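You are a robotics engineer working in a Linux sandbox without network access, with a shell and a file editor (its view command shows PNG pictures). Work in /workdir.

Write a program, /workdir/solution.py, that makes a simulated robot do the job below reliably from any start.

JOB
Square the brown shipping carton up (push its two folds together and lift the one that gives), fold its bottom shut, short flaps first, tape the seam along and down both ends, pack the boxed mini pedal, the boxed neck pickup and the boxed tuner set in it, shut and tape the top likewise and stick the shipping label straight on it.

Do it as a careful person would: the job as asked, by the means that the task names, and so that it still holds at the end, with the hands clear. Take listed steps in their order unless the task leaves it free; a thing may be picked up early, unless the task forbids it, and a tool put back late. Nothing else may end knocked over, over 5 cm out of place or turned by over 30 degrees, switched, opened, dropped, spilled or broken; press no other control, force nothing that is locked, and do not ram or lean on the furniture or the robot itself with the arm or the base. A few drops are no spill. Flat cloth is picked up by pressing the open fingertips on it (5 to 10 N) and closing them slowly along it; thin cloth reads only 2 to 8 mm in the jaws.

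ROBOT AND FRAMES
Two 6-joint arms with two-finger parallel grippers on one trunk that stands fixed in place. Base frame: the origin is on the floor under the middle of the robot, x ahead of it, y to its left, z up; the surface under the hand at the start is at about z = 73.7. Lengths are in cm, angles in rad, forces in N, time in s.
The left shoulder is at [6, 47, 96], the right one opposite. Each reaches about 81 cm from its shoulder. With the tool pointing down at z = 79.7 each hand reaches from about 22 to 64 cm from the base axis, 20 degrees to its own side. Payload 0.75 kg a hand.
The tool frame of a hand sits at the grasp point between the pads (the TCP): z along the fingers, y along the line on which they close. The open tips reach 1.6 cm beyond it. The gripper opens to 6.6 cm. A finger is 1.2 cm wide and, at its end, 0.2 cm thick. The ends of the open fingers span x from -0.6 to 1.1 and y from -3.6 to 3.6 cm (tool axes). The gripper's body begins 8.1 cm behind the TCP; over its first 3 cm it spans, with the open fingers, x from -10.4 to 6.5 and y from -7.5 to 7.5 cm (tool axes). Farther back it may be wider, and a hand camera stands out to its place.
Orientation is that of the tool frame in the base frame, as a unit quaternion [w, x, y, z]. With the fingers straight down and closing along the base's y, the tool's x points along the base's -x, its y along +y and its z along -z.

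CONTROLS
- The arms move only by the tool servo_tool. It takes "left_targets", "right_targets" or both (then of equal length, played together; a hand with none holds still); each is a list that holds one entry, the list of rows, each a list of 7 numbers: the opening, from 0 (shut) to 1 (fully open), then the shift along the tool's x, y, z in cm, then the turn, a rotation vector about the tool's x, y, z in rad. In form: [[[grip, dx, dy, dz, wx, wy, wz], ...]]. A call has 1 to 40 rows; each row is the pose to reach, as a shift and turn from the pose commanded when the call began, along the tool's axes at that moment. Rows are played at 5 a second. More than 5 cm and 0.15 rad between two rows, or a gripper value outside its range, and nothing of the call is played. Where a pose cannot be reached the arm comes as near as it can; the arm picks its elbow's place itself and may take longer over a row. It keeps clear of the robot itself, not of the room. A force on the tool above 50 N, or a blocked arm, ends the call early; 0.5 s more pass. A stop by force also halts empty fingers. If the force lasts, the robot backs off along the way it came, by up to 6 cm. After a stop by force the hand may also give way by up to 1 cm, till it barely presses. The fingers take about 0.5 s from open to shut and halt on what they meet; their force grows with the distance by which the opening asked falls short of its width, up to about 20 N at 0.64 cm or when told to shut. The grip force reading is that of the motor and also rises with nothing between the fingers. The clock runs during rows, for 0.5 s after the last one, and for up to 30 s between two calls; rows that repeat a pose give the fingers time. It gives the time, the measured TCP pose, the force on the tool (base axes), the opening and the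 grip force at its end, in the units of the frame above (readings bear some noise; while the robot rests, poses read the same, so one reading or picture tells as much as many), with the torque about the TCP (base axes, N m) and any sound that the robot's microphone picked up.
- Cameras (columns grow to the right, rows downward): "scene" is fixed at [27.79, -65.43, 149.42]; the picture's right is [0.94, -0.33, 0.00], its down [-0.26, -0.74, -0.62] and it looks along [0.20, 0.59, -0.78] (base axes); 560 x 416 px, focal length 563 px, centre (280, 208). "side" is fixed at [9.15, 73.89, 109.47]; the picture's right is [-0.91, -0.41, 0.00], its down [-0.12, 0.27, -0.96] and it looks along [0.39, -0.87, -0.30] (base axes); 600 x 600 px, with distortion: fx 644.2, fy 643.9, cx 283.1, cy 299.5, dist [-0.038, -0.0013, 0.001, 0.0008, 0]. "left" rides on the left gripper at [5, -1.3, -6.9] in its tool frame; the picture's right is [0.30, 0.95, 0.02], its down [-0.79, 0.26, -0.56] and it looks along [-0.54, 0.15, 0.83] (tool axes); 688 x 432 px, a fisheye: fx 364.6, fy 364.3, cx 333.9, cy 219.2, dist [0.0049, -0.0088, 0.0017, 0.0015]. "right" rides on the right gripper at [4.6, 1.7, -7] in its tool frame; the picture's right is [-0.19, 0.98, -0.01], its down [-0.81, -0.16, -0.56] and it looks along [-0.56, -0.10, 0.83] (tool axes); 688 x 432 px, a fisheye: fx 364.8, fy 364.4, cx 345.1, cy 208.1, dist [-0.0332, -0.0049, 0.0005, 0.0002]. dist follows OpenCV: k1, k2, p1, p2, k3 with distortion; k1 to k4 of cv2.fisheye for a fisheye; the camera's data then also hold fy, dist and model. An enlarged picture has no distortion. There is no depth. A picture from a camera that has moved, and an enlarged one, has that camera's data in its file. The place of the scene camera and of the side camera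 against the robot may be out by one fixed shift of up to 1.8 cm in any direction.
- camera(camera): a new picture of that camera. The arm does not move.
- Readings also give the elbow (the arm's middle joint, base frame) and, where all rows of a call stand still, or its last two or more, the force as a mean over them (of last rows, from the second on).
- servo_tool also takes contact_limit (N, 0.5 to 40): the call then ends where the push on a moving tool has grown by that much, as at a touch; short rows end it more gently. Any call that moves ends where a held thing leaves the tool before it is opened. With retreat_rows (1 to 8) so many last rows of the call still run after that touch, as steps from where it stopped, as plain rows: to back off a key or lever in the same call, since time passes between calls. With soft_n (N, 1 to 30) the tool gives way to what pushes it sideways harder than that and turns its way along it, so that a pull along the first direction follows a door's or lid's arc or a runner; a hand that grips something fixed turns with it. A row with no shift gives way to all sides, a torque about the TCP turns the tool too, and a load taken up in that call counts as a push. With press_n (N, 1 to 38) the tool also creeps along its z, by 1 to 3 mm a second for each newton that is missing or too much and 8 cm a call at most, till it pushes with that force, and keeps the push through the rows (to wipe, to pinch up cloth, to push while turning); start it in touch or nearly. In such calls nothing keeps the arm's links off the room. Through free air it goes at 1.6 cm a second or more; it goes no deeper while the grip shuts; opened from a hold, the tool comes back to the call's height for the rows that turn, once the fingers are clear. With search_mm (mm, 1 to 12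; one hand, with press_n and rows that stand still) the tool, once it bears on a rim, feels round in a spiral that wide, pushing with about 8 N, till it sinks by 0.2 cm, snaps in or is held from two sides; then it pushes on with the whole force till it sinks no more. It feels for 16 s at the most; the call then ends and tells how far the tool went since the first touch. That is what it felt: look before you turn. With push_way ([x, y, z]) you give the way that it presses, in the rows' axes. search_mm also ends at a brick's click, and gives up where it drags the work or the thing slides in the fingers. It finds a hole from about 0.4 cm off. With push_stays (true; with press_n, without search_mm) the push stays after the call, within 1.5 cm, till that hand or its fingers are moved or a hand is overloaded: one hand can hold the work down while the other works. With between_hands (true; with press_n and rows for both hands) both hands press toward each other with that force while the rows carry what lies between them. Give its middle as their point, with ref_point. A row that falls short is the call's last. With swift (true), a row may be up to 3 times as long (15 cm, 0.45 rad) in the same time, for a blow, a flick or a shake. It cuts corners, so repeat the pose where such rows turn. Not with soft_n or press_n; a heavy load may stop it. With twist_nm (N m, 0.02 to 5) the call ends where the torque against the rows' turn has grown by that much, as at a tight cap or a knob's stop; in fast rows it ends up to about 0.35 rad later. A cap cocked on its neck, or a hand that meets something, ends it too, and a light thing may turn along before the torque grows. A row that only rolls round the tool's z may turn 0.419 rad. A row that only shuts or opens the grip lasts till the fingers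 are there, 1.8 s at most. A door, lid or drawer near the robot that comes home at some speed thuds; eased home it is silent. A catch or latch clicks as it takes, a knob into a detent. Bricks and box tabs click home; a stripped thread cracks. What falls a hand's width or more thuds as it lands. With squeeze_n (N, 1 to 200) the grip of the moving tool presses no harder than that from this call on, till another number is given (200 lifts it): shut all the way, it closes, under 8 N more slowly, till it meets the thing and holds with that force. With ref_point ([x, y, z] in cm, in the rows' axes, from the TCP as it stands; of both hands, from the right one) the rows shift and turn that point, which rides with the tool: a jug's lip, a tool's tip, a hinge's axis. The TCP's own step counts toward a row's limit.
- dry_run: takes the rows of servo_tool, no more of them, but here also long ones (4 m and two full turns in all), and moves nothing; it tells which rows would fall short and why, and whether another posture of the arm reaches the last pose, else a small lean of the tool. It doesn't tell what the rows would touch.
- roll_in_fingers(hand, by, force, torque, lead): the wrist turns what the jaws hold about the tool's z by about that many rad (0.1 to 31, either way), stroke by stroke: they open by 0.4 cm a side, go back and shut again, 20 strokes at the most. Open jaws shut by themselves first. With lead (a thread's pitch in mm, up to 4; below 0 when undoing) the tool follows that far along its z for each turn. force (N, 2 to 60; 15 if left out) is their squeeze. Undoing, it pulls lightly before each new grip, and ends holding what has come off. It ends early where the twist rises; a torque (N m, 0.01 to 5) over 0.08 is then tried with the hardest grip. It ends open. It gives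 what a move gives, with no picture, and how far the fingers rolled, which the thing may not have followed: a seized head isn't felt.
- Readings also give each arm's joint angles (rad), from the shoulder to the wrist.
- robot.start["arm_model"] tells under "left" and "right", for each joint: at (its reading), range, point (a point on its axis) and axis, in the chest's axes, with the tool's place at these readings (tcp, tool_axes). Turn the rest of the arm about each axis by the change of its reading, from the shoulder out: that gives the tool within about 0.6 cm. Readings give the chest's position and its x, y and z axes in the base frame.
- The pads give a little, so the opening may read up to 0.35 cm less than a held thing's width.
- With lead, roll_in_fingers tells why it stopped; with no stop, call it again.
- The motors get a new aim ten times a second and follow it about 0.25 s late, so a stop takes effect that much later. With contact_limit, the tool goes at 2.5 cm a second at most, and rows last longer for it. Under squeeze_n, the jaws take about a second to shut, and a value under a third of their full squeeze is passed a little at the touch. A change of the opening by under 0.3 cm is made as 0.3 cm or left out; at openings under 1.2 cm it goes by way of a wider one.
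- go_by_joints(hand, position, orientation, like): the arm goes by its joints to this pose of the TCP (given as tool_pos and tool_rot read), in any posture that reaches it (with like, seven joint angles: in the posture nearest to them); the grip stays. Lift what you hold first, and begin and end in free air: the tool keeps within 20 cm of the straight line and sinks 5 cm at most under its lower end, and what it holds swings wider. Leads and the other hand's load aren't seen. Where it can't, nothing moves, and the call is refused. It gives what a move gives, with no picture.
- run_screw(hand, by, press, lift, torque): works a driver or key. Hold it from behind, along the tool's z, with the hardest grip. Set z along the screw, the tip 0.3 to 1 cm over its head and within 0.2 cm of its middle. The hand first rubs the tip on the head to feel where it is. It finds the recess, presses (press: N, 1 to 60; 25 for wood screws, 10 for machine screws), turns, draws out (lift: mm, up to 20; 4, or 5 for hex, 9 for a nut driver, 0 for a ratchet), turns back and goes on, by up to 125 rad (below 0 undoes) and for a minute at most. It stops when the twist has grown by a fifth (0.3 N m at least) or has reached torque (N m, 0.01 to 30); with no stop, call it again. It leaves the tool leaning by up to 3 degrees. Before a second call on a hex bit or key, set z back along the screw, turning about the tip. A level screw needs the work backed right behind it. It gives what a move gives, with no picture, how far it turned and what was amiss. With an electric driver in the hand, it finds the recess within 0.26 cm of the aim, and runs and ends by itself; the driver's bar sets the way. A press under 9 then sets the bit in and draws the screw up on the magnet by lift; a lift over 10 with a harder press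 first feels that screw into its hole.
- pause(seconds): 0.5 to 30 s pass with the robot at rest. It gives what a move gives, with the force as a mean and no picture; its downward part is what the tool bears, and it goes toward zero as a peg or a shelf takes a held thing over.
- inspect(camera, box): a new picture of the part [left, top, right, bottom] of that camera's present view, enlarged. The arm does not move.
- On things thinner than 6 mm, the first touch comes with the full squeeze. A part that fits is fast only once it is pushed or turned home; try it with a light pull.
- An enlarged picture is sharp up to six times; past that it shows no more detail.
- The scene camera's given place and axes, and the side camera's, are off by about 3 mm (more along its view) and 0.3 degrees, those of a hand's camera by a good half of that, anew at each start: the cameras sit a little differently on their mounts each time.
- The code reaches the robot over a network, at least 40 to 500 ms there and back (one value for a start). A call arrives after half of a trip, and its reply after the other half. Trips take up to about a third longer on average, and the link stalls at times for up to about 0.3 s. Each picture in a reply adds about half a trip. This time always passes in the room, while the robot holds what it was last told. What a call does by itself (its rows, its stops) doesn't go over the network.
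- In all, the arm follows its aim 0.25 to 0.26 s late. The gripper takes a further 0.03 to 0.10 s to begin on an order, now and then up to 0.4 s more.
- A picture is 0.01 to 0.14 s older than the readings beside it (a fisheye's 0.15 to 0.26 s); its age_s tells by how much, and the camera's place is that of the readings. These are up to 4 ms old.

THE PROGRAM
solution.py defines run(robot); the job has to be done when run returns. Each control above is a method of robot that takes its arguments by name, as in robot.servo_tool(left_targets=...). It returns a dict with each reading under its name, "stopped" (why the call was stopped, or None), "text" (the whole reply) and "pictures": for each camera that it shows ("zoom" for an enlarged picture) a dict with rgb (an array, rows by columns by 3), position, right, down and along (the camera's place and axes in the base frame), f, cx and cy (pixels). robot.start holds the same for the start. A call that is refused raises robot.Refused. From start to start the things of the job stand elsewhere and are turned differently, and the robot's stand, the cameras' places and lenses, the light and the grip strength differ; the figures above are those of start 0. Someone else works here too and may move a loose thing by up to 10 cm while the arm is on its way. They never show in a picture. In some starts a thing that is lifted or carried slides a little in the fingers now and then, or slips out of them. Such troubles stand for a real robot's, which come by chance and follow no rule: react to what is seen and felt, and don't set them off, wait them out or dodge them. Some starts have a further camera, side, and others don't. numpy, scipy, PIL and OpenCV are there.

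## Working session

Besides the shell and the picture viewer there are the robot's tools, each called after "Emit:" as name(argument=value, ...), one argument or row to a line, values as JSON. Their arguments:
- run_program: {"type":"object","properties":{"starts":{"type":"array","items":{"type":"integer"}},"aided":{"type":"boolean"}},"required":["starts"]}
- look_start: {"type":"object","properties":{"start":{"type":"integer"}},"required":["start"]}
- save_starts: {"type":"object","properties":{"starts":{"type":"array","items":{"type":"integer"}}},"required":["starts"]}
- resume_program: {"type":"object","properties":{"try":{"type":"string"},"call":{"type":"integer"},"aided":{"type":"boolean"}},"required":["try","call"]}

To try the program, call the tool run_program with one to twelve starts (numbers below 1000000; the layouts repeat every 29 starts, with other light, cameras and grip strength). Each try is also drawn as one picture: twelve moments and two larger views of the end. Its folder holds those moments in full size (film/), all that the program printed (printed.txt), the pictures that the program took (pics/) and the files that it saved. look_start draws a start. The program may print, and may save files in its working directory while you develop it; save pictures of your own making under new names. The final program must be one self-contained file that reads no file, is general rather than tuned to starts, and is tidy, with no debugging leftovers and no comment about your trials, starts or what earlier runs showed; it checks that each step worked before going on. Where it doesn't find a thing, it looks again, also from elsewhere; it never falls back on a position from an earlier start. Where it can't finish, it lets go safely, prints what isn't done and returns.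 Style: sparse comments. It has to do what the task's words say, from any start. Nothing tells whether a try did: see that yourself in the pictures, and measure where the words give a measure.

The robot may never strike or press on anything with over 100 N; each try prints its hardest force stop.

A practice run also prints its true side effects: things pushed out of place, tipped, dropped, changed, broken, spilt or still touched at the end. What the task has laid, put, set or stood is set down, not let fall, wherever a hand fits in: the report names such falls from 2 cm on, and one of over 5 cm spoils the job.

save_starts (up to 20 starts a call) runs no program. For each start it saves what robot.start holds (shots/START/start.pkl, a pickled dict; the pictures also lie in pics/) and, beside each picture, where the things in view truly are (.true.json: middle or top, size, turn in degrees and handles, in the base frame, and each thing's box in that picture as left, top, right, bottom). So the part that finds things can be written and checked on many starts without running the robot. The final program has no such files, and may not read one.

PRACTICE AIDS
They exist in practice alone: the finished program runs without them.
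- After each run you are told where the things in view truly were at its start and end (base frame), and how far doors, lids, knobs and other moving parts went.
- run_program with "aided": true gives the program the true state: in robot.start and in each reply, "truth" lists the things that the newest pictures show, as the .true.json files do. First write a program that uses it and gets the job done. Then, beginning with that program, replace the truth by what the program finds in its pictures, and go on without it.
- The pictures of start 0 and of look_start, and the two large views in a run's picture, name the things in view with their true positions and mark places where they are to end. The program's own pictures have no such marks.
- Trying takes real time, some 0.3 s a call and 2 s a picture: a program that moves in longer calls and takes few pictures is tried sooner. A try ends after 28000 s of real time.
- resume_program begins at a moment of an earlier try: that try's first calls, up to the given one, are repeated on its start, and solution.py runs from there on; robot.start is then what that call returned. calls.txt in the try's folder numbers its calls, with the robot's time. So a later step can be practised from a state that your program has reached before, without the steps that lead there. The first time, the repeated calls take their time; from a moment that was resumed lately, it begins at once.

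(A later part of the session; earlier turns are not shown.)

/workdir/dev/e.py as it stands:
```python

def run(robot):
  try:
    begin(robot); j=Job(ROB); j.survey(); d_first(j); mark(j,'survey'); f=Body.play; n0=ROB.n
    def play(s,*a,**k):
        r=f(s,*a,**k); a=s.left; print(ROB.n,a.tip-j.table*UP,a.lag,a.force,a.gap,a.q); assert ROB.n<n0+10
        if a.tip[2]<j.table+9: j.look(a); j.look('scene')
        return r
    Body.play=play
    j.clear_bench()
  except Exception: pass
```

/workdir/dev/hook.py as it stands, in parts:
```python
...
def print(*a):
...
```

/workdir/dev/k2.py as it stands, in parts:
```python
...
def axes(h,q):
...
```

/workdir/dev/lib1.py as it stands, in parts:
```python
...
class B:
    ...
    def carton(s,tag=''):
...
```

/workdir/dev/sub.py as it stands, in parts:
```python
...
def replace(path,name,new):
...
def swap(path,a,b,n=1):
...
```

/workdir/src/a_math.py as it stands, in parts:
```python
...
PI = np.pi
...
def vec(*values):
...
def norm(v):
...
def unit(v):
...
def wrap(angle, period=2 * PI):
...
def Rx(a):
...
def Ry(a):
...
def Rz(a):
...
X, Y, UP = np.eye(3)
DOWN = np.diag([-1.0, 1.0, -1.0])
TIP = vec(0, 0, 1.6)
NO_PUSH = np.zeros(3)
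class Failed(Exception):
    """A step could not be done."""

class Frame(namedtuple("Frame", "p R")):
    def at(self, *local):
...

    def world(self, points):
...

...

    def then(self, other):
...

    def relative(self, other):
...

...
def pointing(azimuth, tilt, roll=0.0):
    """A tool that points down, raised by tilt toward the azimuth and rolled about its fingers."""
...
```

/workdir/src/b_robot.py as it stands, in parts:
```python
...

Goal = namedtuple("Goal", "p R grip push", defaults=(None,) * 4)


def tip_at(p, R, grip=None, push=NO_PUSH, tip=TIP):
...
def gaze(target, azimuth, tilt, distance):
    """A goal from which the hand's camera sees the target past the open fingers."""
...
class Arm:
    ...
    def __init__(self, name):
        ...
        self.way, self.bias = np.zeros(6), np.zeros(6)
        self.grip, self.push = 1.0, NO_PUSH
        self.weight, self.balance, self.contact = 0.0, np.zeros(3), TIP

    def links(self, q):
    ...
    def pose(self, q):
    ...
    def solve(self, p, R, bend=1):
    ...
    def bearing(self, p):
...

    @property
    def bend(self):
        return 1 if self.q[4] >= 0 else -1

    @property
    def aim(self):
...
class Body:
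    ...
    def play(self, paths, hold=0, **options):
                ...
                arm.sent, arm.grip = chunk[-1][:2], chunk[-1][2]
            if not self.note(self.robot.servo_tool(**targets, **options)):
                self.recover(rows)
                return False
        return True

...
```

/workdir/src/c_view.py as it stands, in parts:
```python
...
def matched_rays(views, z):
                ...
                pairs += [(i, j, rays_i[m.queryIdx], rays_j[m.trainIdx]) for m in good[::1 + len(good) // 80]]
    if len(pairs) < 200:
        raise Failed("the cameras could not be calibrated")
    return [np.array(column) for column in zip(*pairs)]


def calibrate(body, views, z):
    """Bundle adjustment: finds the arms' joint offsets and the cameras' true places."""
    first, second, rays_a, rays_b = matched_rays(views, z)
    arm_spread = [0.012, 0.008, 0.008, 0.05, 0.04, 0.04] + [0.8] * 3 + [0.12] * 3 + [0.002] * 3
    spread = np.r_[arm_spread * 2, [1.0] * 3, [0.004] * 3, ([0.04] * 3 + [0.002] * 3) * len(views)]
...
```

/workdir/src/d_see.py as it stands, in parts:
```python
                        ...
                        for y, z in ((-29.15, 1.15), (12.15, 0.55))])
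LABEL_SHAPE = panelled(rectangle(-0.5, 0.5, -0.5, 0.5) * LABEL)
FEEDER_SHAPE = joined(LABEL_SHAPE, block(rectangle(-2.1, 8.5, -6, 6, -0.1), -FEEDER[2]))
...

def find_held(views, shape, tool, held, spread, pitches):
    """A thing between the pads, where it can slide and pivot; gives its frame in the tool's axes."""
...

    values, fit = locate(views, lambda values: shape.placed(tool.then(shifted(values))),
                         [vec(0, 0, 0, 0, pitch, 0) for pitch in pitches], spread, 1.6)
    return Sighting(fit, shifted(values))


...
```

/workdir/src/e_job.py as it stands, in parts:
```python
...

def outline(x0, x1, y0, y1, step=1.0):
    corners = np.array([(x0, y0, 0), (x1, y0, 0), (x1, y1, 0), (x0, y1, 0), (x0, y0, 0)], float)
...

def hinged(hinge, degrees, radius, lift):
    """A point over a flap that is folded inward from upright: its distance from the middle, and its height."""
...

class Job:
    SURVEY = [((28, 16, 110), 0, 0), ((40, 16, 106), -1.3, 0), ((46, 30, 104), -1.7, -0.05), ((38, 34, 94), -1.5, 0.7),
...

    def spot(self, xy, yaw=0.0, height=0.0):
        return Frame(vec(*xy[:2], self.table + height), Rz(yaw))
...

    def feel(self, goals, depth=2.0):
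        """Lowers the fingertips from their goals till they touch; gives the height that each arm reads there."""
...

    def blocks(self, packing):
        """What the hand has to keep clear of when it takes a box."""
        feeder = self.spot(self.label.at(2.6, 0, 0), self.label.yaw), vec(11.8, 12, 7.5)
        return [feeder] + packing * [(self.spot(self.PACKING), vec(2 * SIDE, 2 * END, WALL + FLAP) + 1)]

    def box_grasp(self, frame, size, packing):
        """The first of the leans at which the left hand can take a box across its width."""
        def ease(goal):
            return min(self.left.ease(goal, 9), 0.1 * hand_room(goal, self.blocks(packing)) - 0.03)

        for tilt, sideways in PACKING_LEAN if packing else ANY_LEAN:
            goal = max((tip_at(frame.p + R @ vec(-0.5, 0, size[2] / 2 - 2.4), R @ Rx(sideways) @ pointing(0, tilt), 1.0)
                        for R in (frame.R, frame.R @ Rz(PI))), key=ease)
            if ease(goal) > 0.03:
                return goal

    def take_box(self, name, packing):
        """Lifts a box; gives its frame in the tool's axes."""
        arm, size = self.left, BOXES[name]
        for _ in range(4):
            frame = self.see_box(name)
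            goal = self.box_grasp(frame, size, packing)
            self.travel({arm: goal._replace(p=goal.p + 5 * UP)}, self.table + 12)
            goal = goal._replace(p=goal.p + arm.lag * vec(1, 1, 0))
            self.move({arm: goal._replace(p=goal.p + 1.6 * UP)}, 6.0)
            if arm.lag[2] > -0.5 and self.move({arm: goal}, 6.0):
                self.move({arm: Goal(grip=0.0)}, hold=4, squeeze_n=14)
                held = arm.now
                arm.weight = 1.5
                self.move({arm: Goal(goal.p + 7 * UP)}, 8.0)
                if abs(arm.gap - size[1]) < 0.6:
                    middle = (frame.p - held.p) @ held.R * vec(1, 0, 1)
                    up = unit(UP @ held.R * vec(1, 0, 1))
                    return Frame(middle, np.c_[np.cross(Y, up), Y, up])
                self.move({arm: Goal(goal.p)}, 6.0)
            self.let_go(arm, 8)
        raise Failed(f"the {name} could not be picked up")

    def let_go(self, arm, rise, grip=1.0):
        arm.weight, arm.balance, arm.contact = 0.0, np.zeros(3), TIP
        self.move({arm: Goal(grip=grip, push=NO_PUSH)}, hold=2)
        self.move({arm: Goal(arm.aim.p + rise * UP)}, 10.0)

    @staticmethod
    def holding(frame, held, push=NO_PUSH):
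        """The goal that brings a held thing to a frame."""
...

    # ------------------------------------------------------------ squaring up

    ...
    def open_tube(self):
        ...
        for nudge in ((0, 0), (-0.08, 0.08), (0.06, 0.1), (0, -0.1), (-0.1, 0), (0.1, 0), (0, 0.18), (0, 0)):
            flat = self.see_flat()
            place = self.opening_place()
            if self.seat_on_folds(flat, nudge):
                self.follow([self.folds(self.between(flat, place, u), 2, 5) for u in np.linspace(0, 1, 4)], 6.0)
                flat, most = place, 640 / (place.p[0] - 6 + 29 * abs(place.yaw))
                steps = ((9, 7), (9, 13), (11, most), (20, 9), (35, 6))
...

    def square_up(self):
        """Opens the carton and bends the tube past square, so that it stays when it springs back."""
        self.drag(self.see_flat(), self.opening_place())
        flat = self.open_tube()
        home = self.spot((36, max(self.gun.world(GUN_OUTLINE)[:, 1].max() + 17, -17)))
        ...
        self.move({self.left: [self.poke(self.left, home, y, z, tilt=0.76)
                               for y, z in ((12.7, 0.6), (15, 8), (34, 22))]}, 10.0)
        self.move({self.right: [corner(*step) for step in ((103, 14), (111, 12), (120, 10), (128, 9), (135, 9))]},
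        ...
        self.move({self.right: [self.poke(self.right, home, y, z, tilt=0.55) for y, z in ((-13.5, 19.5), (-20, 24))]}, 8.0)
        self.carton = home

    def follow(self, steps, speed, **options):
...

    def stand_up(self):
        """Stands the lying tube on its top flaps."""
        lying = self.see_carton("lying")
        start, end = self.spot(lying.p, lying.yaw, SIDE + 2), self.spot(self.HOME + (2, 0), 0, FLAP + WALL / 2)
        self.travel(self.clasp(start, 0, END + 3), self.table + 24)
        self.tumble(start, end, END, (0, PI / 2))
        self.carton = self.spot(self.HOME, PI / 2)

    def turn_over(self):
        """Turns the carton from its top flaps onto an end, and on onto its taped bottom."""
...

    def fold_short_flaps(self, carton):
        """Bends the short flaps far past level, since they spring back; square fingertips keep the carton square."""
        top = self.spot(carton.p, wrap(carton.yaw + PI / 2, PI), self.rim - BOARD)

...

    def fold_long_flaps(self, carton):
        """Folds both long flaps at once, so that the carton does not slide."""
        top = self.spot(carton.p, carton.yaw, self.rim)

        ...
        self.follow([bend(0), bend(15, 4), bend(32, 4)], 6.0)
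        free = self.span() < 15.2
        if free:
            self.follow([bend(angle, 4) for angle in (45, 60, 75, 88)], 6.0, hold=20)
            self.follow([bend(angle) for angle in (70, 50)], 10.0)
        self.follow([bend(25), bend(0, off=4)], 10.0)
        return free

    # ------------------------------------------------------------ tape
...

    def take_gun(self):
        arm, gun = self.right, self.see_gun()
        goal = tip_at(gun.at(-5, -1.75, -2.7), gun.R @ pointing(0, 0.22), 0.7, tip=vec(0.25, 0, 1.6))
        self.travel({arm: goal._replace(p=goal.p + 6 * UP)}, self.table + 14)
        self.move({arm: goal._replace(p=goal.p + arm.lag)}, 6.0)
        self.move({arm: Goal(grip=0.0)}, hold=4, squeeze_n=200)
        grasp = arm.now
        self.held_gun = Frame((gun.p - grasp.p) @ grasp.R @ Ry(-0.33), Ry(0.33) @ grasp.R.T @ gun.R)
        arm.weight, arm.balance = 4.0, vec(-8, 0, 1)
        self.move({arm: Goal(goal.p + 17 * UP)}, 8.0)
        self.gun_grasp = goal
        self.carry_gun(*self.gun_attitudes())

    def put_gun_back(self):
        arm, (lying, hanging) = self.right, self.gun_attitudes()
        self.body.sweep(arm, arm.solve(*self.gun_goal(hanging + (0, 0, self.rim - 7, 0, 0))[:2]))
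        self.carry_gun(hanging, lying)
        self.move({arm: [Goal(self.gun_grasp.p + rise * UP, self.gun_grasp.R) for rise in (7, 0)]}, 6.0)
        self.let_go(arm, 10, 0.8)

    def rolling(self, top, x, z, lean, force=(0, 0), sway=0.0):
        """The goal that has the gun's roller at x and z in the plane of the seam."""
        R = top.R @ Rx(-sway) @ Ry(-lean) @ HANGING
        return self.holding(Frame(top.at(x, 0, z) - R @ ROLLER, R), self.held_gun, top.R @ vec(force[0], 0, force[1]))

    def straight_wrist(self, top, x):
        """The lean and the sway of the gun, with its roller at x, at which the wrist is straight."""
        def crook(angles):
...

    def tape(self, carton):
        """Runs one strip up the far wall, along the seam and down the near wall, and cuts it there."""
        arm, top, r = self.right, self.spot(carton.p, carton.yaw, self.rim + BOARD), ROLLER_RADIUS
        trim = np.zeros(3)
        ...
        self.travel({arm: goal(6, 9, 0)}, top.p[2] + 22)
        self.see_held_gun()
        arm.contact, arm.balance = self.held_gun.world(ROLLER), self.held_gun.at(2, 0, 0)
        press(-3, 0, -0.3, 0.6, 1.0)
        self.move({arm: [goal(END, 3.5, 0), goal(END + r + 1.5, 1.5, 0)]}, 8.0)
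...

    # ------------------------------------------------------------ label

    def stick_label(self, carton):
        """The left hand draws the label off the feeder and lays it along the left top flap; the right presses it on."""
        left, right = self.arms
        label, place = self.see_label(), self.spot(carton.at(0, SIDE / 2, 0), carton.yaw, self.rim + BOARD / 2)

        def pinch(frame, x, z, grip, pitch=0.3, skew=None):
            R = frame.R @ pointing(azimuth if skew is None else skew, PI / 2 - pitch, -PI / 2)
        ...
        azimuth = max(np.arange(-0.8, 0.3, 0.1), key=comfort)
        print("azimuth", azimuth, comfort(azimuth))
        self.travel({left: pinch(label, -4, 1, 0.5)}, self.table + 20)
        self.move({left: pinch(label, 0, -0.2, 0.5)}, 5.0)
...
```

View /workdir/m.png

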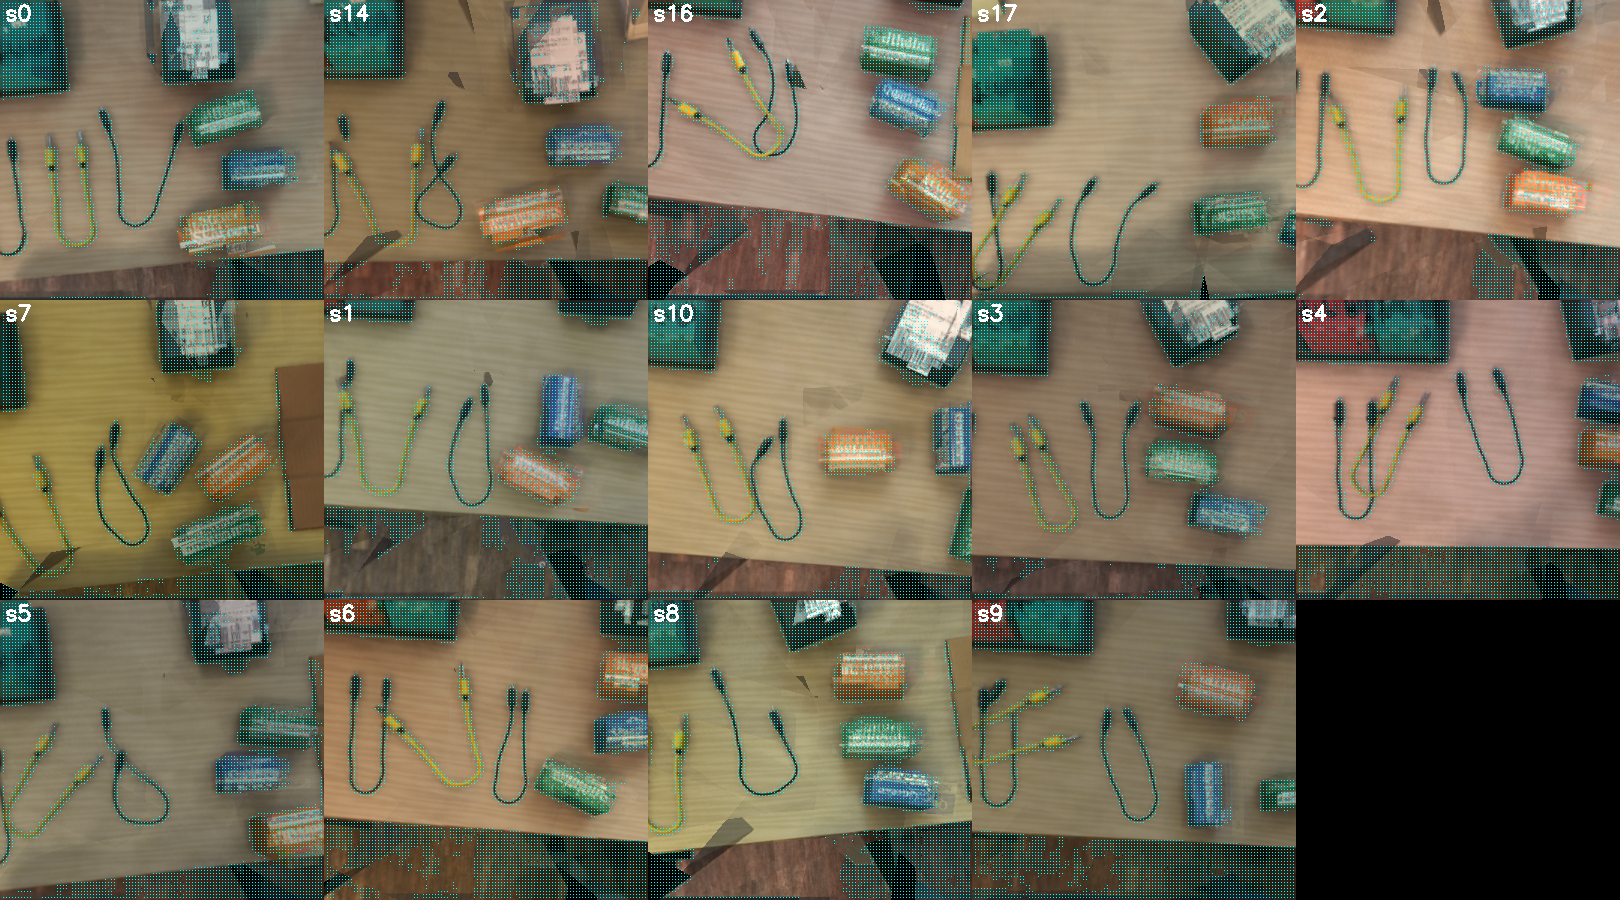

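```bash
cd /workdir && mkdir -p old && cp -r src old/src_aided && cp dev/hook.py old/hook_aided.py && cp dev/env.py old/ && git mv 2>/dev/null; mv src/e_job.py src/f_job.py && cat dev/sub.py && sed -i 's#e_job#f_job#' dev/sub.py && echo "N='src/e_bench.py'" >> dev/sub.py && cat > src/e_bench.py <<'E'
# ---------------------------------------------------------------- the bench

def outline(x0, x1, y0, y1, step=1.0):
    return np.concatenate([np.linspace(a, b, int(norm(b - a) / step) + 2) for a, b in ring(rectangle(x0, x1, y0, y1))])


GUN_OUTLINE = np.concatenate([outline(-15.4, -2, -3, -0.5), outline(-2, 9, -5, 6.3), outline(9, 15.4, -6.3, 0)])
FEEDER_OUTLINE = outline(-5, 8.5, -6, 6)
HAND = np.concatenate([outline(x0, x1, -y, y, 2.5) + z * UP for x0, x1, y, z in (
    (-0.6, 1.1, 3.6, 1.6), (-1.8, 2, 4.6, -1.6), (-3, 3, 5.6, -4.9), (4, 6.2, 2.5, -7.4), (4, 6.2, 2.5, -9.4),
    (-2, 2, 7.5, -7.7), (-12.2, 0, 2.3, -9.7), (-12.2, 3, 2.3, -14), (-3, 3, 3, -20))])


def gaps_to(frame, size, points):
    """The distances, seen from above, between a box and some points."""
    return norm(np.maximum(np.abs(frame.local(points)[..., :2]) - size[:2] / 2, 0))


def hand_room(goal, blocks):
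    """The least distance between the hand and some blocks, each a frame on the bench and a size."""
    points = goal.frame.world(HAND)
    return min((np.abs(frame.local(points)) - size * (0.5, 0.5, 1)).max(1).min() for frame, size in blocks)


class Bench:
    """Finds the things by looking, and leads the hands over them."""

    SURVEY = [((28, 16, 110), 0, 0), ((40, 16, 106), -1.3, 0), ((46, 30, 104), -1.7, -0.05), ((38, 34, 94), -1.5, 0.7),
              ((30, 34, 108), -0.8, 0.15), ((26, 46, 108), 0, 0.1), ((36, 26, 104), 0.9, -0.1), ((42, 15, 100), 0, -0.1)]

    def __init__(self, robot):
        self.body = Body(robot)
        self.left, self.right = self.arms = self.body.arms
        self.move, self.look = self.body.move, self.body.look
        self.table = 74.0
        self.boxes, self.sizes = {}, {}
        self.carton, self.posture, self.skew, self.flaps = None, None, 0.0, OPEN
        self.gun = self.label = self.edge = self.clutter = None

    def spot(self, xy, yaw=0.0, height=0.0):
        return Frame(vec(*xy[:2], self.table + height), Rz(yaw))

    def between(self, a, b, u):
        return self.spot(a.p + u * (b.p - a.p), a.yaw + u * wrap(b.yaw - a.yaw))

    def both(self, goal):
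        return {arm: goal(arm.side) for arm in self.arms}

    def follow(self, steps, speed, **options):
        return self.move({arm: [step[arm] for step in steps] for arm in steps[0]}, speed, **options)

    def safe_height(self, arm, tool):
        """How high the tool has to be for the hand and its load to clear what stands under them."""
        points = tool.world(np.r_[HAND, arm.load])
        ground = np.full(len(points), FEEDER[2] + 2)
        if self.posture:
            corners = self.posture.shape(level(np.zeros(4)), self.skew, self.flaps).lines[:, 0]
            low, high, local = corners.min(0) - 2.5, corners.max(0) + 2.5, self.carton.local(points)
            ground[((local > low) & (local < high))[:, :2].all(1)] = high[2]
        return tool.p[2] + (self.table + ground - points[:, 2]).max()

    def travel(self, goals, hold=0):
        """Takes each arm up as far as needed, across and down to its goal."""
        for _ in range(2):
            heights = {arm: max(self.safe_height(arm, Frame(*arm.pose(arm.between(arm.aim, goal, u, True))))
                                for u in np.linspace(0, 1, 13)) for arm, goal in goals.items()}
            low = {arm: arm.aim.above(heights[arm]) for arm in goals if arm.aim.p[2] < heights[arm] - 0.3}
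            routes = {arm: [goal.above(heights[arm]), goal] for arm, goal in goals.items()}
            if (not low or self.move(low)) and self.move(routes, 20.0, swing=True, hold=hold):
                return
        raise Failed("an arm was held up on its way")

    def glance(self, goals):
        self.travel({arm: goal.above(self.safe_height(arm, goal.frame)) for arm, goal in goals.items()}, hold=2)
        return [self.look(arm) for arm in goals]

    def look_round(self, arms, shift=(0, 0, 0)):
        return [view for p, azimuth, tilt in self.SURVEY for view in self.glance(
            {arm: Goal(vec(1, arm.side, 1) * np.add(p, shift), pointing(arm.side * azimuth, tilt), 1.0) for arm in arms})]

    def look_at(self, arm, target, turns, distance):
        """Pictures of a point from the arm's own side, turned aside by each of the angles."""
        tilt = 0.3 + np.clip(0.035 * (norm(target - arm.shoulder) - 56), 0, 0.7)
        return [view for turn in turns
                for view in self.glance({arm: gaze(target, arm.bearing(target) + turn, tilt, distance)})]

    def survey(self):
        """Calibrates the arms and finds everything."""
        for arm in self.arms:
            self.body.jump(arm, arm.solve(arm.aim.p + UP, DOWN))
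        views = []
        for shift in ((0, 0, 0), (4, 6, 3), (-3, -3, -4)):
            views += self.look_round(self.arms, shift) + [self.look("scene")]
            if calibrate(self.body, views, self.table + 2) > 0.3 and self.take_stock(views[-17:-1]):
                return
        raise Failed("not all things of the job were found")

    def take_stock(self, views):
        left, right = own = [[view for view in views if view.arm is arm] for arm in self.arms]
        self.left.white, self.right.white = map(white_point, own)
        boxes = {name: find_box(left, name, self.table, 1) for name in BOXES}
        flat = find(views, FLAT_SHAPE, self.spot((42, -6)), 19, 0.6, 1)
        label = find(left, FEEDER_SHAPE, self.spot((56, 20), 0, FEEDER[2]), 19, 0.9, 1)
        gun = find_gun(right, self.table, 1)
        found = [flat, label, gun, *boxes.values()]
        if min(sighting.support for sighting in found) < 0.17:
            return False
        self.carton, self.label, self.gun = flat.frame, label.frame, gun.frame
        for name, box in boxes.items():
            self.boxes[name], self.sizes[name] = box.frame, box.details
        heights = [0, FEEDER[2] + 0.05, 3.05] + [size[2] / 2 for size in self.sizes.values()]
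        self.table = np.median([sighting.frame.p[2] - height for sighting, height in zip(found, heights)])
        self.edge = find(views, EDGE_SHAPE, self.spot((23, 0)), 12, 0.3).frame
        self.clutter = clutter(left, self.table)
        for frame, size in [(self.spot(self.carton.at(0, -8.5, 0), self.carton.yaw), vec(27, 41))] + [
                (self.boxes[name], self.sizes[name]) for name in BOXES]:
            self.clutter = self.clutter[gaps_to(frame, size, self.clutter) > 1.8]
        return True

    def search(self, what, arm, target, finder):
        """Looks where a thing was last seen, then from farther off, then all round."""
        for look in (lambda: self.look_at(arm, target, (0,), 28), lambda: self.look_at(arm, target, (-0.5, 0.4), 38),
                     lambda: self.look_round([arm])):
            sighting = finder(look())
            if sighting.support > 0.25:
                return sighting
        raise Failed(f"the {what} was not found")

    def confirm(self, what, arm, hover, shape, frame):
        """Goes close to a thing and checks from there that it has not been moved; gives its frame."""
        self.travel({arm: hover}, hold=2)
        sighting = find([self.look(arm)], shape, frame, 0.8, 0.0)
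        if sighting.support < 0.14 or norm(sighting.frame.p - frame.p) > 1.2:
            raise Failed(f"the {what} is not where it was")
        return sighting.frame

    def see_box(self, name):
        _, self.boxes[name], self.sizes[name] = self.search(
            name, self.left, self.boxes[name].p, lambda views: find_box(views, name, self.table))

    def see_gun(self):
        self.gun = self.search("tape gun", self.right, self.gun.world(HANDLE),
                               lambda views: find_gun(views, self.table)).frame

    def see_label(self):
        self.label = self.search("label", self.left, self.label.p,
                                 lambda views: find(views, FEEDER_SHAPE, self.label, 12, 0.6)).frame

    def see_flat(self):
        for azimuth, tilt, distance in ((1.2, 0.45, 32), (0.6, 0.3, 40), (1.5, 0.7, 44)):
            views = self.glance(self.both(lambda s: gaze(self.carton.at(0, 10 * s - 8.5, 0), -s * azimuth, tilt, distance)))
            sighting = find(views, FLAT_SHAPE, self.carton, 12, 0.6)
            if sighting.support > 0.15:
                self.carton = self.spot(sighting.frame.p, sighting.frame.yaw)
                return self.carton
        raise Failed("the flat carton was not found")

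    def see_carton(self, *states):
        """Tells which state the erected carton is in, each a posture, flap angles and a rough yaw; gives the pictures."""
        views = []
        for stations, reach in ((((0.9, 0.55, 46), (1.35, 0.85, 50)), 12), (((1.6, 0.6, 46), (0.5, 0.3, 40)), 24)):
            target = self.carton.at(0, 0, 8)
            for azimuth, tilt, distance in stations:
                views += self.glance(self.both(lambda s: gaze(target, -s * azimuth, tilt, distance)))
            sighting = best(find_carton(views, posture, flaps, self.spot(target, yaw), reach)
                            for posture, flaps, yaw in states)
            if sighting.support > 0.13:
                _, self.carton, (self.posture, self.skew, self.flaps) = sighting
                return views
        raise Failed("the carton was not found")

    def see_held(self, what, arm, views, shape, held, play):
        """Where a thing sits in the hand; play is how much it can twist between the pads."""
        sighting = find_held(views, shape, arm.now.frame, held, play)
        if sighting.support < 0.22:
            raise Failed(f"the {what} was not seen in the hand")
        return sighting.frame


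E
python3 - <<'E'
exec(open('dev/sub.py').read())
# ---- math / robot
swap(A,'''class Frame(''','''class Dropped(Failed):
    """A held thing has left the fingers."""


class Frame(''')
swap(B,'''Goal = namedtuple("Goal", "p R grip push", defaults=(None,) * 4)
''','''class Goal(namedtuple("Goal", "p R grip push", defaults=(None,) * 4)):
    """A tool pose, an opening and a force to exert; what is left out stays as it is."""

    @property
    def frame(self):
        return Frame(self.p, self.R)

    def shifted(self, by):
        return self._replace(p=self.p + by)

    def above(self, height):
        return self._replace(p=vec(*self.p[:2], max(self.p[2], height)), push=NO_PUSH)
''')
swap(B,'''        self.grip, self.push = 1.0, NO_PUSH
        self.weight, self.balance, self.contact = 0.0, np.zeros(3), TIP
''','''        self.grip, self.push, self.white = 1.0, NO_PUSH, None
        self.unload()

    def unload(self):
        self.weight, self.balance, self.contact, self.load, self.origin = 0.0, np.zeros(3), TIP, np.zeros((0, 3)), None
''')
swap(B,'''            if not self.note(self.robot.servo_tool(**targets, **options)):
                self.recover(rows)
                return False
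''','''            reply = self.robot.servo_tool(**targets, **options)
            if not self.note(reply):
                self.recover(rows)
                if "left the tool" in (reply["stopped"] or ""):
                    raise Dropped("a thing slipped out of the fingers")
                return False
''')
replace(B,'travel','')
swap(C,'''    if len(pairs) < 200:
        raise Failed("the cameras could not be calibrated")
    return [np.array(column) for column in zip(*pairs)]
''','''    return pairs
''')
swap(C,'''    """Bundle adjustment: finds the arms' joint offsets and the cameras' true places."""
    first, second, rays_a, rays_b = matched_rays(views, z)
''','''    """Bundle adjustment for the joints' offsets and the cameras' true places; gives the share of rays that meet."""
    pairs = matched_rays(views, z)
    if len(pairs) < 200:
        return 0.0
    first, second, rays_a, rays_b = map(np.array, zip(*pairs))
''')
swap(D,'''def find_held(views, shape, tool, held, spread, pitches):''','''def find_held(views, shape, tool, held, play):''')
swap(D,'''    values, fit = locate(views, lambda values: shape.placed(tool.then(shifted(values))),
                         [vec(0, 0, 0, 0, pitch, 0) for pitch in pitches], spread, 1.6)
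''','''    values, fit = locate(views, lambda values: shape.placed(tool.then(shifted(values))),
                         [vec(0, 0, 0, 0, pitch, 0) for pitch in np.arange(-0.42, 0.43, 0.07)],
                         (1, 1, 8 * play, play, 0.1, play), 2.4)
''')
swap(D,'''LABEL_SHAPE = ''','''EDGE_SHAPE = Shape(vec(*[[(0, y, 0), (0, y + 20, 0)] for y in range(-50, 50, 20)]), np.zeros((0, 4, 3)))
TAPE_SHAPE = Shape(ring(rectangle(-END, END, -2.4, 2.4))[1::2], np.zeros((0, 4, 3)))
LABEL_SHAPE = ''')

# ---- job
s=open(J).read()
a=s.index('def outline'); b=s.index('def hinged'); s=s[:a]+s[b:]
a=s.index('class Job:'); b=s.index('    def feel(')
s=s[:a]+'''class Job(Bench):
    HOME, PACKING, TAPING_YAW = vec(41, -6), vec(38, -3), -0.42

    def __init__(self, robot):
        super().__init__(robot)
        self.floor, self.held_gun = {}, None

    def steps(self):
        return [("finding the things", self.survey), ("making room", self.clear_bench),
                ("squaring the carton up", self.square_up), ("folding the bottom shut", self.fold_shut),
                ("taping the bottom", self.seal), ("turning the carton over", self.turn_over),
                ("packing the three boxes", self.pack), ("folding the top shut", self.fold_shut),
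                ("taping the top", self.seal), ("sticking the label on", self.stick_label)]

    def achieve(self, action, check=None, tries=3):
        """Repeats an action till it runs through, or, given a check, till that shows it has worked."""
        reason = "it did not come out right"
        for _ in range(tries):
            try:
                action()
                if not check:
                    return
            except Failed as trouble:
                reason = str(trouble)
                print("Setback:", reason)
                self.withdraw()
            if check and check():
                return
        raise Failed(reason)

    def withdraw(self):
        """Backs both hands off the work and puts back what they still hold."""
        for arm in self.arms:
            if arm.gap < 1:
                arm.unload()
        self.move({arm: Goal(arm.aim.p - 3 * arm.aim.R[:, 2] + UP, push=NO_PUSH) for arm in self.arms}, 6.0)
        if self.left.origin:
            self.set_down(self.left.origin)
        if self.right.origin:
            self.put_gun_back()
        elif self.right.bend < 0:
            self.unflip()

    def let_go(self, arm, rise, grip=1.0):
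        arm.unload()
        self.move({arm: Goal(grip=grip, push=NO_PUSH)}, hold=2)
        self.move({arm: Goal(arm.aim.p + rise * UP)}, 10.0)

    def rest(self):
        self.travel(self.both(lambda s: Goal(vec(30, 34 * s, self.table + 32), pointing(-0.5 * s, 0), 1.0)))

'''+s[b:]
a=s.index('    def blocks('); b=s.index('    # ------------------------------------------------------------ squaring up')
s=s[:a]+'''    def box_grasp(self, frame, size, packing):
        """The first of the leans at which the left hand can take a box across its width."""
        blocks = [(self.spot(self.label.at(3.2, 0, 0), self.label.yaw), FEEDER),
                  (self.spot(self.label.p, self.label.yaw), LABEL + FEEDER * UP)]
        blocks += packing * [(self.spot(self.PACKING), vec(2 * SIDE, 2 * END, WALL + FLAP) + 1)]

        def ease(goal):
            return min(self.left.ease(goal, 9), 0.1 * hand_room(goal, blocks) - 0.03)

        for tilt, sideways in [(PACKING_TILT, 0)] if packing else ANY_LEAN:
            goal = max((tip_at(frame.p + R @ vec(-0.5, 0, size[2] / 2 - 2.4), R @ Rx(sideways) @ pointing(0, tilt), 1.0)
                        for R in (frame.R, frame.R @ Rz(PI))), key=ease)
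            if ease(goal) > 0.03:
                return goal

    def take_box(self, name, packing):
        """Lifts a box; gives its frame in the tool's axes."""
        arm, size = self.left, self.sizes[name]
        shape, goal = box_shape(size), self.box_grasp(self.boxes[name], size, packing)
        if not goal:
            raise Failed(f"the {name} is out of reach")
        frame = self.confirm(name, arm, goal.shifted(5 * UP), shape, self.boxes[name])
        frame, trim = self.spot(frame.p, frame.yaw, size[2] / 2), arm.lag
        goal = Goal(*frame.then(self.boxes[name].relative(goal.frame))).shifted(trim)
        self.move({arm: goal.shifted(1.4 * UP)}, 6.0)
        if arm.lag[2] < trim[2] - 0.5 or not self.move({arm: goal}, 6.0):
            raise Failed(f"a finger landed on the {name}")
        self.move({arm: Goal(grip=0.0)}, hold=4, squeeze_n=14)
        if abs(arm.gap - size[1]) > 0.7:
            self.let_go(arm, 5)
            raise Failed(f"the fingers missed the {name}")
        up = unit(UP @ arm.now.R * (1, 0, 1))
        held = Frame(arm.now.frame.local(frame.p) * (1, 0, 1), np.c_[np.cross(Y, up), Y, up])
        arm.weight, arm.load, arm.origin = 1.5, held.world(shape.lines[:, 0]), goal
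        self.move({arm: goal.shifted(7 * UP)}, 8.0, hold=2)
        return self.see_held(name, arm, [self.look(arm)], shape, held, 0.02)

    @staticmethod
    def holding(frame, held, push=NO_PUSH):
        """The goal that brings a held thing to a frame."""
        R = frame.R @ held.R.T
        return Goal(frame.p - R @ held.p, R, None, push)

    def set_down(self, goal):
        self.travel({self.left: goal.shifted(2.5 * UP)})
        self.move({self.left: goal}, 4.0)
        self.let_go(self.left, 6)

    def needed_room(self):
        """Points of the bench that the carton and the hands are going to pass over."""
        turning = [self.spot(self.HOME, a).at(r, 0, 0) for a in np.arange(0, 2 * PI, 0.1) for r in (5, 10, 14, 17.5)]
        room = [turning, self.spot(self.PACKING).world(outline(-SIDE - 1, SIDE + 1, -END, END + 1))]
        if not self.posture:
            board = level_grid(np.linspace(-14, 14, 15), np.linspace(-29, 12, 15), 0.0).reshape(-1, 3)
            room += [self.between(self.carton, self.opening_place(), u).world(np.r_[board, outline(-2.5, 2.5, 12, 16.5)])
                     for u in (0.5, 0.75, 1)]
        return np.concatenate(room)

    def in_the_way(self, name):
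        frame, size = self.boxes[name], self.sizes[name]
        return gaps_to(frame, size, self.needed_room()).min() < 0.7 or not self.box_grasp(frame, size, True)

    def clear_bench(self):
        for name in sorted(BOXES, key=lambda name: -self.boxes[name].p[0]):
            if self.in_the_way(name):
                self.achieve(lambda: self.park(name), tries=4)

    def park(self, name):
        """Moves a box to a bare part of the bench from where it is easy to pack."""
        self.see_box(name)
        size = self.sizes[name]
        taken = np.concatenate([self.needed_room(), self.label.world(FEEDER_OUTLINE)] + [
            box_shape(self.sizes[other]).placed(self.boxes[other]).points() for other in BOXES if other != name])
        if not self.posture:
            taken = np.r_[taken, self.carton.world(outline(-12, 12, -28, 11))]

        def cost(place):
            overhang = 1 - self.edge.local(place.world(rectangle(-0.5, 0.5, -0.5, 0.5) * size))[:, 0].min()
            crowding = 2.5 - gaps_to(place, size, taken).min(), 0.8 - gaps_to(place, size, self.clutter).min(), overhang
            return np.clip(crowding, 0, 9) @ (10, 40, 10) + 0.05 * norm(place.p[:2] - (42, 24))

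        places = sorted((self.spot((x, y), yaw, size[2] / 2) for x in range(24, 64) for y in range(16, 50, 2)
                         for yaw in np.arange(-2.0, 1.2, 0.22)), key=cost)
        held = self.take_box(name, False)
        for place in places[:600]:
            goal = self.holding(place, held)
            if self.left.ease(goal, 6) > 0.03 and self.box_grasp(place, size, True):
                self.set_down(goal)
                self.boxes[name] = place
                return
        raise Failed(f"there is no room for the {name}")

    def stow(self, name, turn, route):
        """Takes a box into the carton; the route gives its middle's distance across the carton, and its height."""
        def at(y, z):
            return self.holding(Frame(self.carton.at(0, y, z), self.carton.R @ turn), held)

        arm = self.left
        self.see_box(name)
        if gaps_to(self.carton, vec(LONG, SHORT), self.boxes[name].p) == 0:
            return
        if not self.box_grasp(self.boxes[name], self.sizes[name], True):
            self.park(name)
            self.see_box(name)
        held, shape = self.take_box(name, True), box_shape(self.sizes[name])
        views = self.glance({arm: at(*route[0]), self.right: gaze(self.carton.at(0, 0, 14), 1.1, 0.7, 42)})
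        sighting = find_carton(views[1:], UPRIGHT, self.flaps, self.carton, 12)
        if sighting.support < 0.1 or norm(sighting.frame.p - self.carton.p) > 0.7:
            self.set_down(arm.origin)
            self.see_carton((UPRIGHT, OPEN, -PI / 2))
            self.position(self.PACKING, -PI / 2, 1.5)
            raise Failed("the carton has moved")
        held = self.see_held(name, arm, views, shape, held, 0.02)
        self.move({arm: [at(*step) for step in route[:3]]}, 8.0)
        self.move({arm: [at(*step).shifted(arm.lag) for step in route[3:]]}, 4.0)
        arm.unload()
        self.move({arm: Goal(grip=min(1.0, (self.sizes[name][1] + 1) / JAWS))}, hold=2)
        self.move({arm: [Goal(arm.aim.p + 3 * self.carton.R @ turn @ UP), at(route[2][0], 23)]}, 8.0)
        self.boxes[name] = self.carton

    def shove(self):
        """Pushes the first box up against the near wall; the hand leans, so that its wide part stays in the middle."""
        R = self.carton.R @ Rx(-0.29) @ pointing(0, 0.3)
        route = [tip_at(self.carton.at(0, y, z), R, 0.0, tip=vec(0.25, 0, 1.6))
                 for y, z in ((-3, 8), (-1.9, 5.5), (-1.9, 3), (-3.7, 3), (-2.7, 3.5), (-3, 22))]
        self.travel({self.left: route[0]})
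        self.move({self.left: route}, 6.0)

    def pack(self):
        """The boxes go in the middle, where they leave room to bend the short flaps down."""
        def put(name, turn, *route):
            self.achieve(lambda: self.stow(name, turn, route), tries=5)

        self.position(self.PACKING, -PI / 2, 1.5)
        put("neck pickup", Rx(-0.4), (-4, 24), (-4, 15), (-4, 9), (-4.5, 6), (-4.5, 3.4))
        self.shove()
        put("mini pedal", Rz(PI / 2), (1.5, 23), (1.5, 19), (2.7, 15), (2.7, 8), (3.7, 7.5), (3.2, 7.5), (3.2, 2.4))
        put("tuner set", Rz(PI / 2), (1.5, 23), (1.5, 19), (2.3, 15), (2.3, 6.4))
        self.see_carton((UPRIGHT, OPEN, -PI / 2))

'''+s[b:]
import re
s=re.sub(r'(self\.travel\(.*), (?:self\.table|top\.p\[2\]|place\.p\[2\]) \+ [^,()]*\)\n',r'\1)\n',s)
open(J,'w').write(s)
replace(J,'follow','')
swap(J,'''            flat = self.see_flat()
            place = self.opening_place()
''','''            flat, place = self.see_flat(), self.opening_place()
            if norm(flat.p - place.p) + 15 * abs(flat.yaw - place.yaw) > 3:
                self.drag(flat, place)
                flat = self.see_flat()
''')
swap(J,"                flat, most = place, 640","                self.carton, flat, most = place, place, 640")
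swap(J,'''    def square_up(self):''','''    def erect(self):''')
swap(J,'''        self.drag(self.see_flat(), self.opening_place())
''','')
swap(J,"(15, 8), (34, 22))","(15, 8), (28, 16))")
swap(J,'''        self.carton = home
''','''        self.carton, self.posture = home, LYING

    def square_up(self):
        def stands():
            self.see_carton((LYING, OPEN, 0), (INVERTED, OPEN, -PI / 2))
            return self.posture == INVERTED

        self.achieve(self.erect)
        self.see_carton((LYING, OPEN, 0))
        self.achieve(self.stand_up, stands)
''')
replace(J,'tumble','''    def carry_carton(self, route, half):
        """Clasps the carton and takes it along a route of frames, midway between the hands, and rolls."""
        self.travel(self.clasp(*route[0], half + 3))
        self.follow([self.clasp(*route[0], half + gap, force) for gap, force in ((0.3, 0), (0, 7))], 6.0)
        for part, speed in ((route[1:-1], 8.0), (route[-1:], 4.0)):
            if abs(self.span() - 2 * half) > 1.2 or not self.follow([self.clasp(*step, half, 7) for step in part], speed):
                raise Failed("the hands did not hold the carton")
        self.move({arm: [Goal(push=NO_PUSH), Goal(arm.aim.p - 3 * arm.aim.R[:, 2])] for arm in self.arms}, 6.0)

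    def tumble(self, start, end, half, rolls):
        """Gives the carton a quarter turn just above the bench."""
        route = []
        for u in np.linspace(0, 1, 7):
            height = (vec(start.p[2], end.p[2]) - self.table) @ vec(np.cos(u * PI / 2), np.sin(u * PI / 2))
            frame = self.between(start, end, u)
            route.append((self.spot(frame.p, frame.yaw, height + 1.8), np.interp(u, [0, 1], rolls)))
        self.carry_carton([(start, rolls[0]), *route, (end, rolls[1])], half)
''')
replace(J,'stand_up','''    def stand_up(self):
        """Stands the lying tube on its top flaps."""
        self.tumble(self.spot(self.carton.p, self.carton.yaw, SIDE + 2),
                    self.spot(self.HOME + (2, 0), 0, FLAP + WALL / 2), END, (0, PI / 2))
        self.carton, self.posture, self.flaps = self.spot(self.HOME, -PI / 2), INVERTED, OPEN
''')
replace(J,'turn_over','''    def quarter_turn(self):
        """Turns the carton from its top flaps onto an end, or from there onto its taped bottom."""
        if self.posture == INVERTED:
            self.tumble(self.spot(self.carton.p, self.carton.yaw, 14.5), self.spot(self.HOME - (3, 0), 0, END),
                        SIDE, (PI / 2, 0))
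            self.carton, self.posture, self.flaps = self.spot(self.HOME - (7.5, 0)), ON_END, OPEN
        else:
            self.tumble(self.spot(self.carton.at(9.45, 0, 0), self.carton.yaw, 14), self.spot(self.HOME - (3, 0), 0, 9.45),
                        SIDE, (PI / 2, 0))
            self.carton, self.posture = self.spot(self.HOME), UPRIGHT

    def turn_over(self):
        def upright():
            self.see_carton((INVERTED, SHUT, 0), (ON_END, OPEN, 0), (UPRIGHT, OPEN, 0))
            return self.posture == UPRIGHT

        self.achieve(self.quarter_turn, upright, tries=5)
''')
replace(J,'swivel','''    def swivel(self, target):
        """Pinches the upright long flap on the right and slides the carton to the target."""
        def pinch(u, rise, grip):
            frame = self.between(start, target, u)
            return Goal(frame.at(0, y, self.rim + rise), frame.R @ DOWN, grip, NO_PUSH)

        start, y = self.carton, -hinged(SIDE - BOARD / 2, np.clip(self.flaps[3], -20, 20), 6, 0)[0]
        self.travel({self.right: pinch(0, 12.5, 0.8)})
        self.move({self.right: pinch(0, 5.5, 0.8)}, 8.0)
        self.move({self.right: Goal(grip=0.0)}, hold=3, squeeze_n=200)
        self.move({self.right: [pinch(u, 5.7, 0.0) for u in np.linspace(0, 1, 13)]}, 8.0)
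        self.let_go(self.right, 7.5, 0.6)
        self.carton = target

    def slide(self, target):
        frames = [self.between(self.carton, target, u) for u in np.linspace(0, 1, 5)]
        self.carry_carton([(self.spot(frame.p, frame.yaw, self.rim - 2), 0) for frame in frames], SIDE)
        self.carton = target

    def position(self, xy, yaw, tolerance):
        """Brings the standing carton to a place, unless it is near enough."""
        def near():
            return norm(self.carton.p - target.p) < tolerance and abs(wrap(self.carton.yaw - yaw)) < tolerance / 14

        target = self.spot(xy, yaw)
        if not near():
            self.achieve(lambda: (self.swivel if abs(self.flaps[3]) < 20 else self.slide)(target),
                         lambda: self.see_carton((self.posture, self.flaps, yaw)) and near())
''')
swap(J,'''    def fold_short_flaps(self, carton):''','''    def fold_short_flaps(self):''')
swap(J,"self.spot(carton.p, wrap(carton.yaw + PI / 2, PI), self.rim - BOARD)","self.spot(self.carton.p, self.carton.yaw + PI / 2, self.rim - BOARD)")
swap(J,'''    def fold_long_flaps(self, carton):''','''    def fold_long_flaps(self):''')
swap(J,"top = self.spot(carton.p, carton.yaw, self.rim)","top = self.spot(self.carton.p, self.carton.yaw, self.rim)")
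swap(J,'''        free = self.span() < 15.2
        if free:
''','''        if self.span() < 15.2:
''')
swap(J,'''        return free
''','''
    def fold_shut(self):
        def short_flaps_down():
            self.see_carton((self.posture, HALF_SHUT, -PI / 2))
            return min(self.flaps[::2]) > 79

        def long_flaps_down():
            self.see_carton((self.posture, FOLDED, self.carton.yaw))
            return min(self.flaps[1::2]) > 33

        def fold():
            if max(self.flaps[1::2]) < 20:
                self.position(self.HOME, -PI / 2, 6)
                self.achieve(self.fold_short_flaps, short_flaps_down)
            self.position(self.HOME, self.TAPING_YAW, 1.5)
            self.fold_long_flaps()

        self.achieve(fold, long_flaps_down)
''')
replace(J,'take_gun','''    def take_gun(self):
        """Lifts the gun by its handle, about which it then swings down a little."""
        def grasp():
            return tip_at(self.gun.world(HANDLE + (0.2, 0, -1.75)), self.gun.R @ pointing(0, 0.22), 0.7, tip=vec(0.25, 0, 1.6))

        arm = self.right
        self.see_gun()
        gun = self.confirm("tape gun", arm, grasp().shifted(7 * UP), GUN_SHAPE, self.gun)
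        self.gun = self.spot(gun.p, gun.yaw, 3.05)
        self.move({arm: grasp().shifted(arm.lag)}, 6.0)
        self.move({arm: Goal(grip=0.0)}, hold=4, squeeze_n=200)
        if abs(arm.gap - 1.8) > 0.7:
            self.let_go(arm, 8)
            raise Failed("the fingers missed the tape gun's handle")
        self.held_gun = Frame(np.zeros(3), Ry(0.33)).then(arm.now.frame.relative(self.gun))
        arm.weight, arm.balance, arm.origin = 4.0, vec(-8, 0, 1), grasp()
        arm.load = self.held_gun.world(GUN_SHAPE.lines[:, 0])
        self.move({arm: Goal(grasp().p + 17 * UP)}, 8.0)
        self.carry_gun(*self.gun_attitudes())

    def unflip(self):
        """Takes the right hand up and to its own side, with the wrist bent the usual way."""
        arm, hanging = self.right, self.gun_attitudes()[1]
        self.move({arm: arm.aim.above(self.safe_height(arm, arm.aim.frame))})
        self.body.sweep(arm, arm.solve(*self.gun_goal(hanging + (0, 0, self.rim - 7, 0, 0)).frame))
''')
replace(J,'put_gun_back','''    def put_gun_back(self):
        arm = self.right
        self.unflip()
        self.carry_gun(*self.gun_attitudes()[::-1])
        self.move({arm: [Goal(arm.origin.p + rise * UP, arm.origin.R) for rise in (7, 0)]}, 6.0)
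        self.let_go(arm, 10, 0.8)

    def see_held_gun(self):
        arm = self.right
        target = arm.now.frame.then(self.held_gun).at(7, -2, 0)
        views = [self.glance({self.left: gaze(target, azimuth, 1.2, 32)})[0] for azimuth in (-1.45, -0.65)]
        self.held_gun = self.see_held("tape gun", arm, views, GUN_SHAPE, self.held_gun, 0.06)
        arm.contact, arm.balance = self.held_gun.world(ROLLER), self.held_gun.at(2, 0, 0)
''')
swap(J,"    def tape(self, carton):","    def tape(self):")
swap(J,"self.spot(carton.p, carton.yaw, self.rim + BOARD), ROLLER","self.spot(self.carton.p, self.carton.yaw, self.rim + BOARD), ROLLER")
swap(J,'''        self.see_held_gun()
        arm.contact, arm.balance = self.held_gun.world(ROLLER), self.held_gun.at(2, 0, 0)
        press''','''        self.see_held_gun()
        press''')
swap(J,'''    # ------------------------------------------------------------ label
''','''    def taped(self):
        views = self.see_carton((self.posture, SHUT, self.TAPING_YAW))
        strip = find(views, TAPE_SHAPE, self.spot(self.carton.p, self.carton.yaw, self.rim + BOARD), 1.6, 0.1, 0.1)
        ends = self.carton.local(strip.frame.world(np.outer((-END, END), X)))
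        if strip.support > 0.15 and abs(ends[:, 1]).max() < 2:
            return True
        self.see_carton((self.posture, FOLDED, self.TAPING_YAW))
        return False

    def seal(self):
        def run_strip():
            self.position(self.HOME, self.TAPING_YAW, 3)
            self.achieve(self.take_gun, tries=4)
            self.tape()
            self.put_gun_back()

        self.achieve(run_strip, self.taped)

    # ------------------------------------------------------------ label
''')
swap(J,"    def stick_label(self, carton):","    def stick_label(self):")
swap(J,'''        left, right = self.arms
        label, place = self.see_label(), self.spot(''','''        self.see_label()
        (left, right), carton = self.arms, self.carton
        label, place = self.label, self.spot(''')
swap(J,'''        print("azimuth", azimuth, comfort(azimuth))
''','')
open(J,'a').write('''

def run(robot):
    job = Job(robot)
    steps = job.steps()
    try:
        while steps:
            steps[0][1]()
            steps.pop(0)
    except (Failed, robot.Refused) as trouble:
        print(f"Gave up, because {trouble}. Not done:", ", ".join(name for name, _ in steps))
    for wind_up in [job.withdraw] * bool(steps) + [job.rest]:
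        try:
            wind_up()
        except (Failed, robot.Refused) as trouble:
            print("The hands may not be clear:", trouble)
''')
swap(N,'''    def spot(self''','''    @property
    def rim(self):
        return self.posture.rim

    def spot(self''')
swap(D,"vec(11.8, 12, 7.5)","vec(10.6, 12, 7.5)")
E
grep -n "travel(" src/f_job.py | cut -c1-150; sed -n '/def move/,$p' src/b_robot.py | tail -14
```

```text
import re,sys
def replace(path,name,new):
    s=open(path).read()
    m=re.search(r'^( *)(@\w+\n *)?(def|class) '+name+r'\b.*\n',s,re.M); ind=len(m.group(1))
    e=re.compile(r'^ {0,%d}\S'%ind,re.M).search(s,m.end()); end=e.start() if e else len(s)
    s=s[:m.start()]+(new.strip('\n')+('\n\n' if ind else '\n\n\n') if new else '')+s[end:]
    open(path,'w').write(s)
def swap(path,a,b,n=1):
    s=open(path).read(); assert s.count(a)>=1 and (n==0 or s.count(a)==n),(s.count(a),a); open(path,'w').write(s.replace(a,b))
J='src/e_job.py'; B='src/b_robot.py'; C='src/c_view.py'; D='src/d_see.py'; H='dev/hook.py'; A='src/a_math.py'
65:        self.travel(self.both(lambda s: Goal(vec(30, 34 * s, self.table + 32), pointing(-0.5 * s, 0), 1.0)))
127:        self.travel({self.left: goal.shifted(2.5 * UP)})
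208:        self.travel({self.left: route[0]})
244:        self.travel(press(0, 3, 0))
268:        self.travel(beside(2))
344:        self.travel(self.clasp(*route[0], half + 3))
391:        self.travel({self.right: pinch(0, 12.5, 0.8)})
425:        self.travel(bend(0, off=4))
441:        self.travel(bend(0, off=4))
551:            self.travel({self.left: tip_at(top.at(x, y, 7), R, grip)})
555:        self.travel({arm: goal(6, 9, 0)})
628:        self.travel({left: pinch(label, -4, 1, 0.5)})
632:        self.travel({left: pinch(place, 1.2, 9, 0.0), right: gaze(place.at(0, 0, 4), 1.4, 0.9, 30)})
635:        self.travel({right: dab(2.5)[0]})
                paths[a] += [(q, there[a].grip, here[a].push + u * (there[a].push - here[a].push))
                             for q, u in zip(qs[a][1:], us[1:])]
            here = there
        return self.play(paths, hold, **options)

    def look(self, camera, box=None):
        """A calibrated picture from the scene camera or from an arm's camera."""
        name = getattr(camera, "name", camera)
        reply = self.robot.camera(camera=name) if box is None else self.robot.inspect(camera=name, box=box)
        view = View(reply["pictures"][name if box is None else "zoom"], None if camera == "scene" else camera)
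        view.place(self.scene_error)
        return view
```

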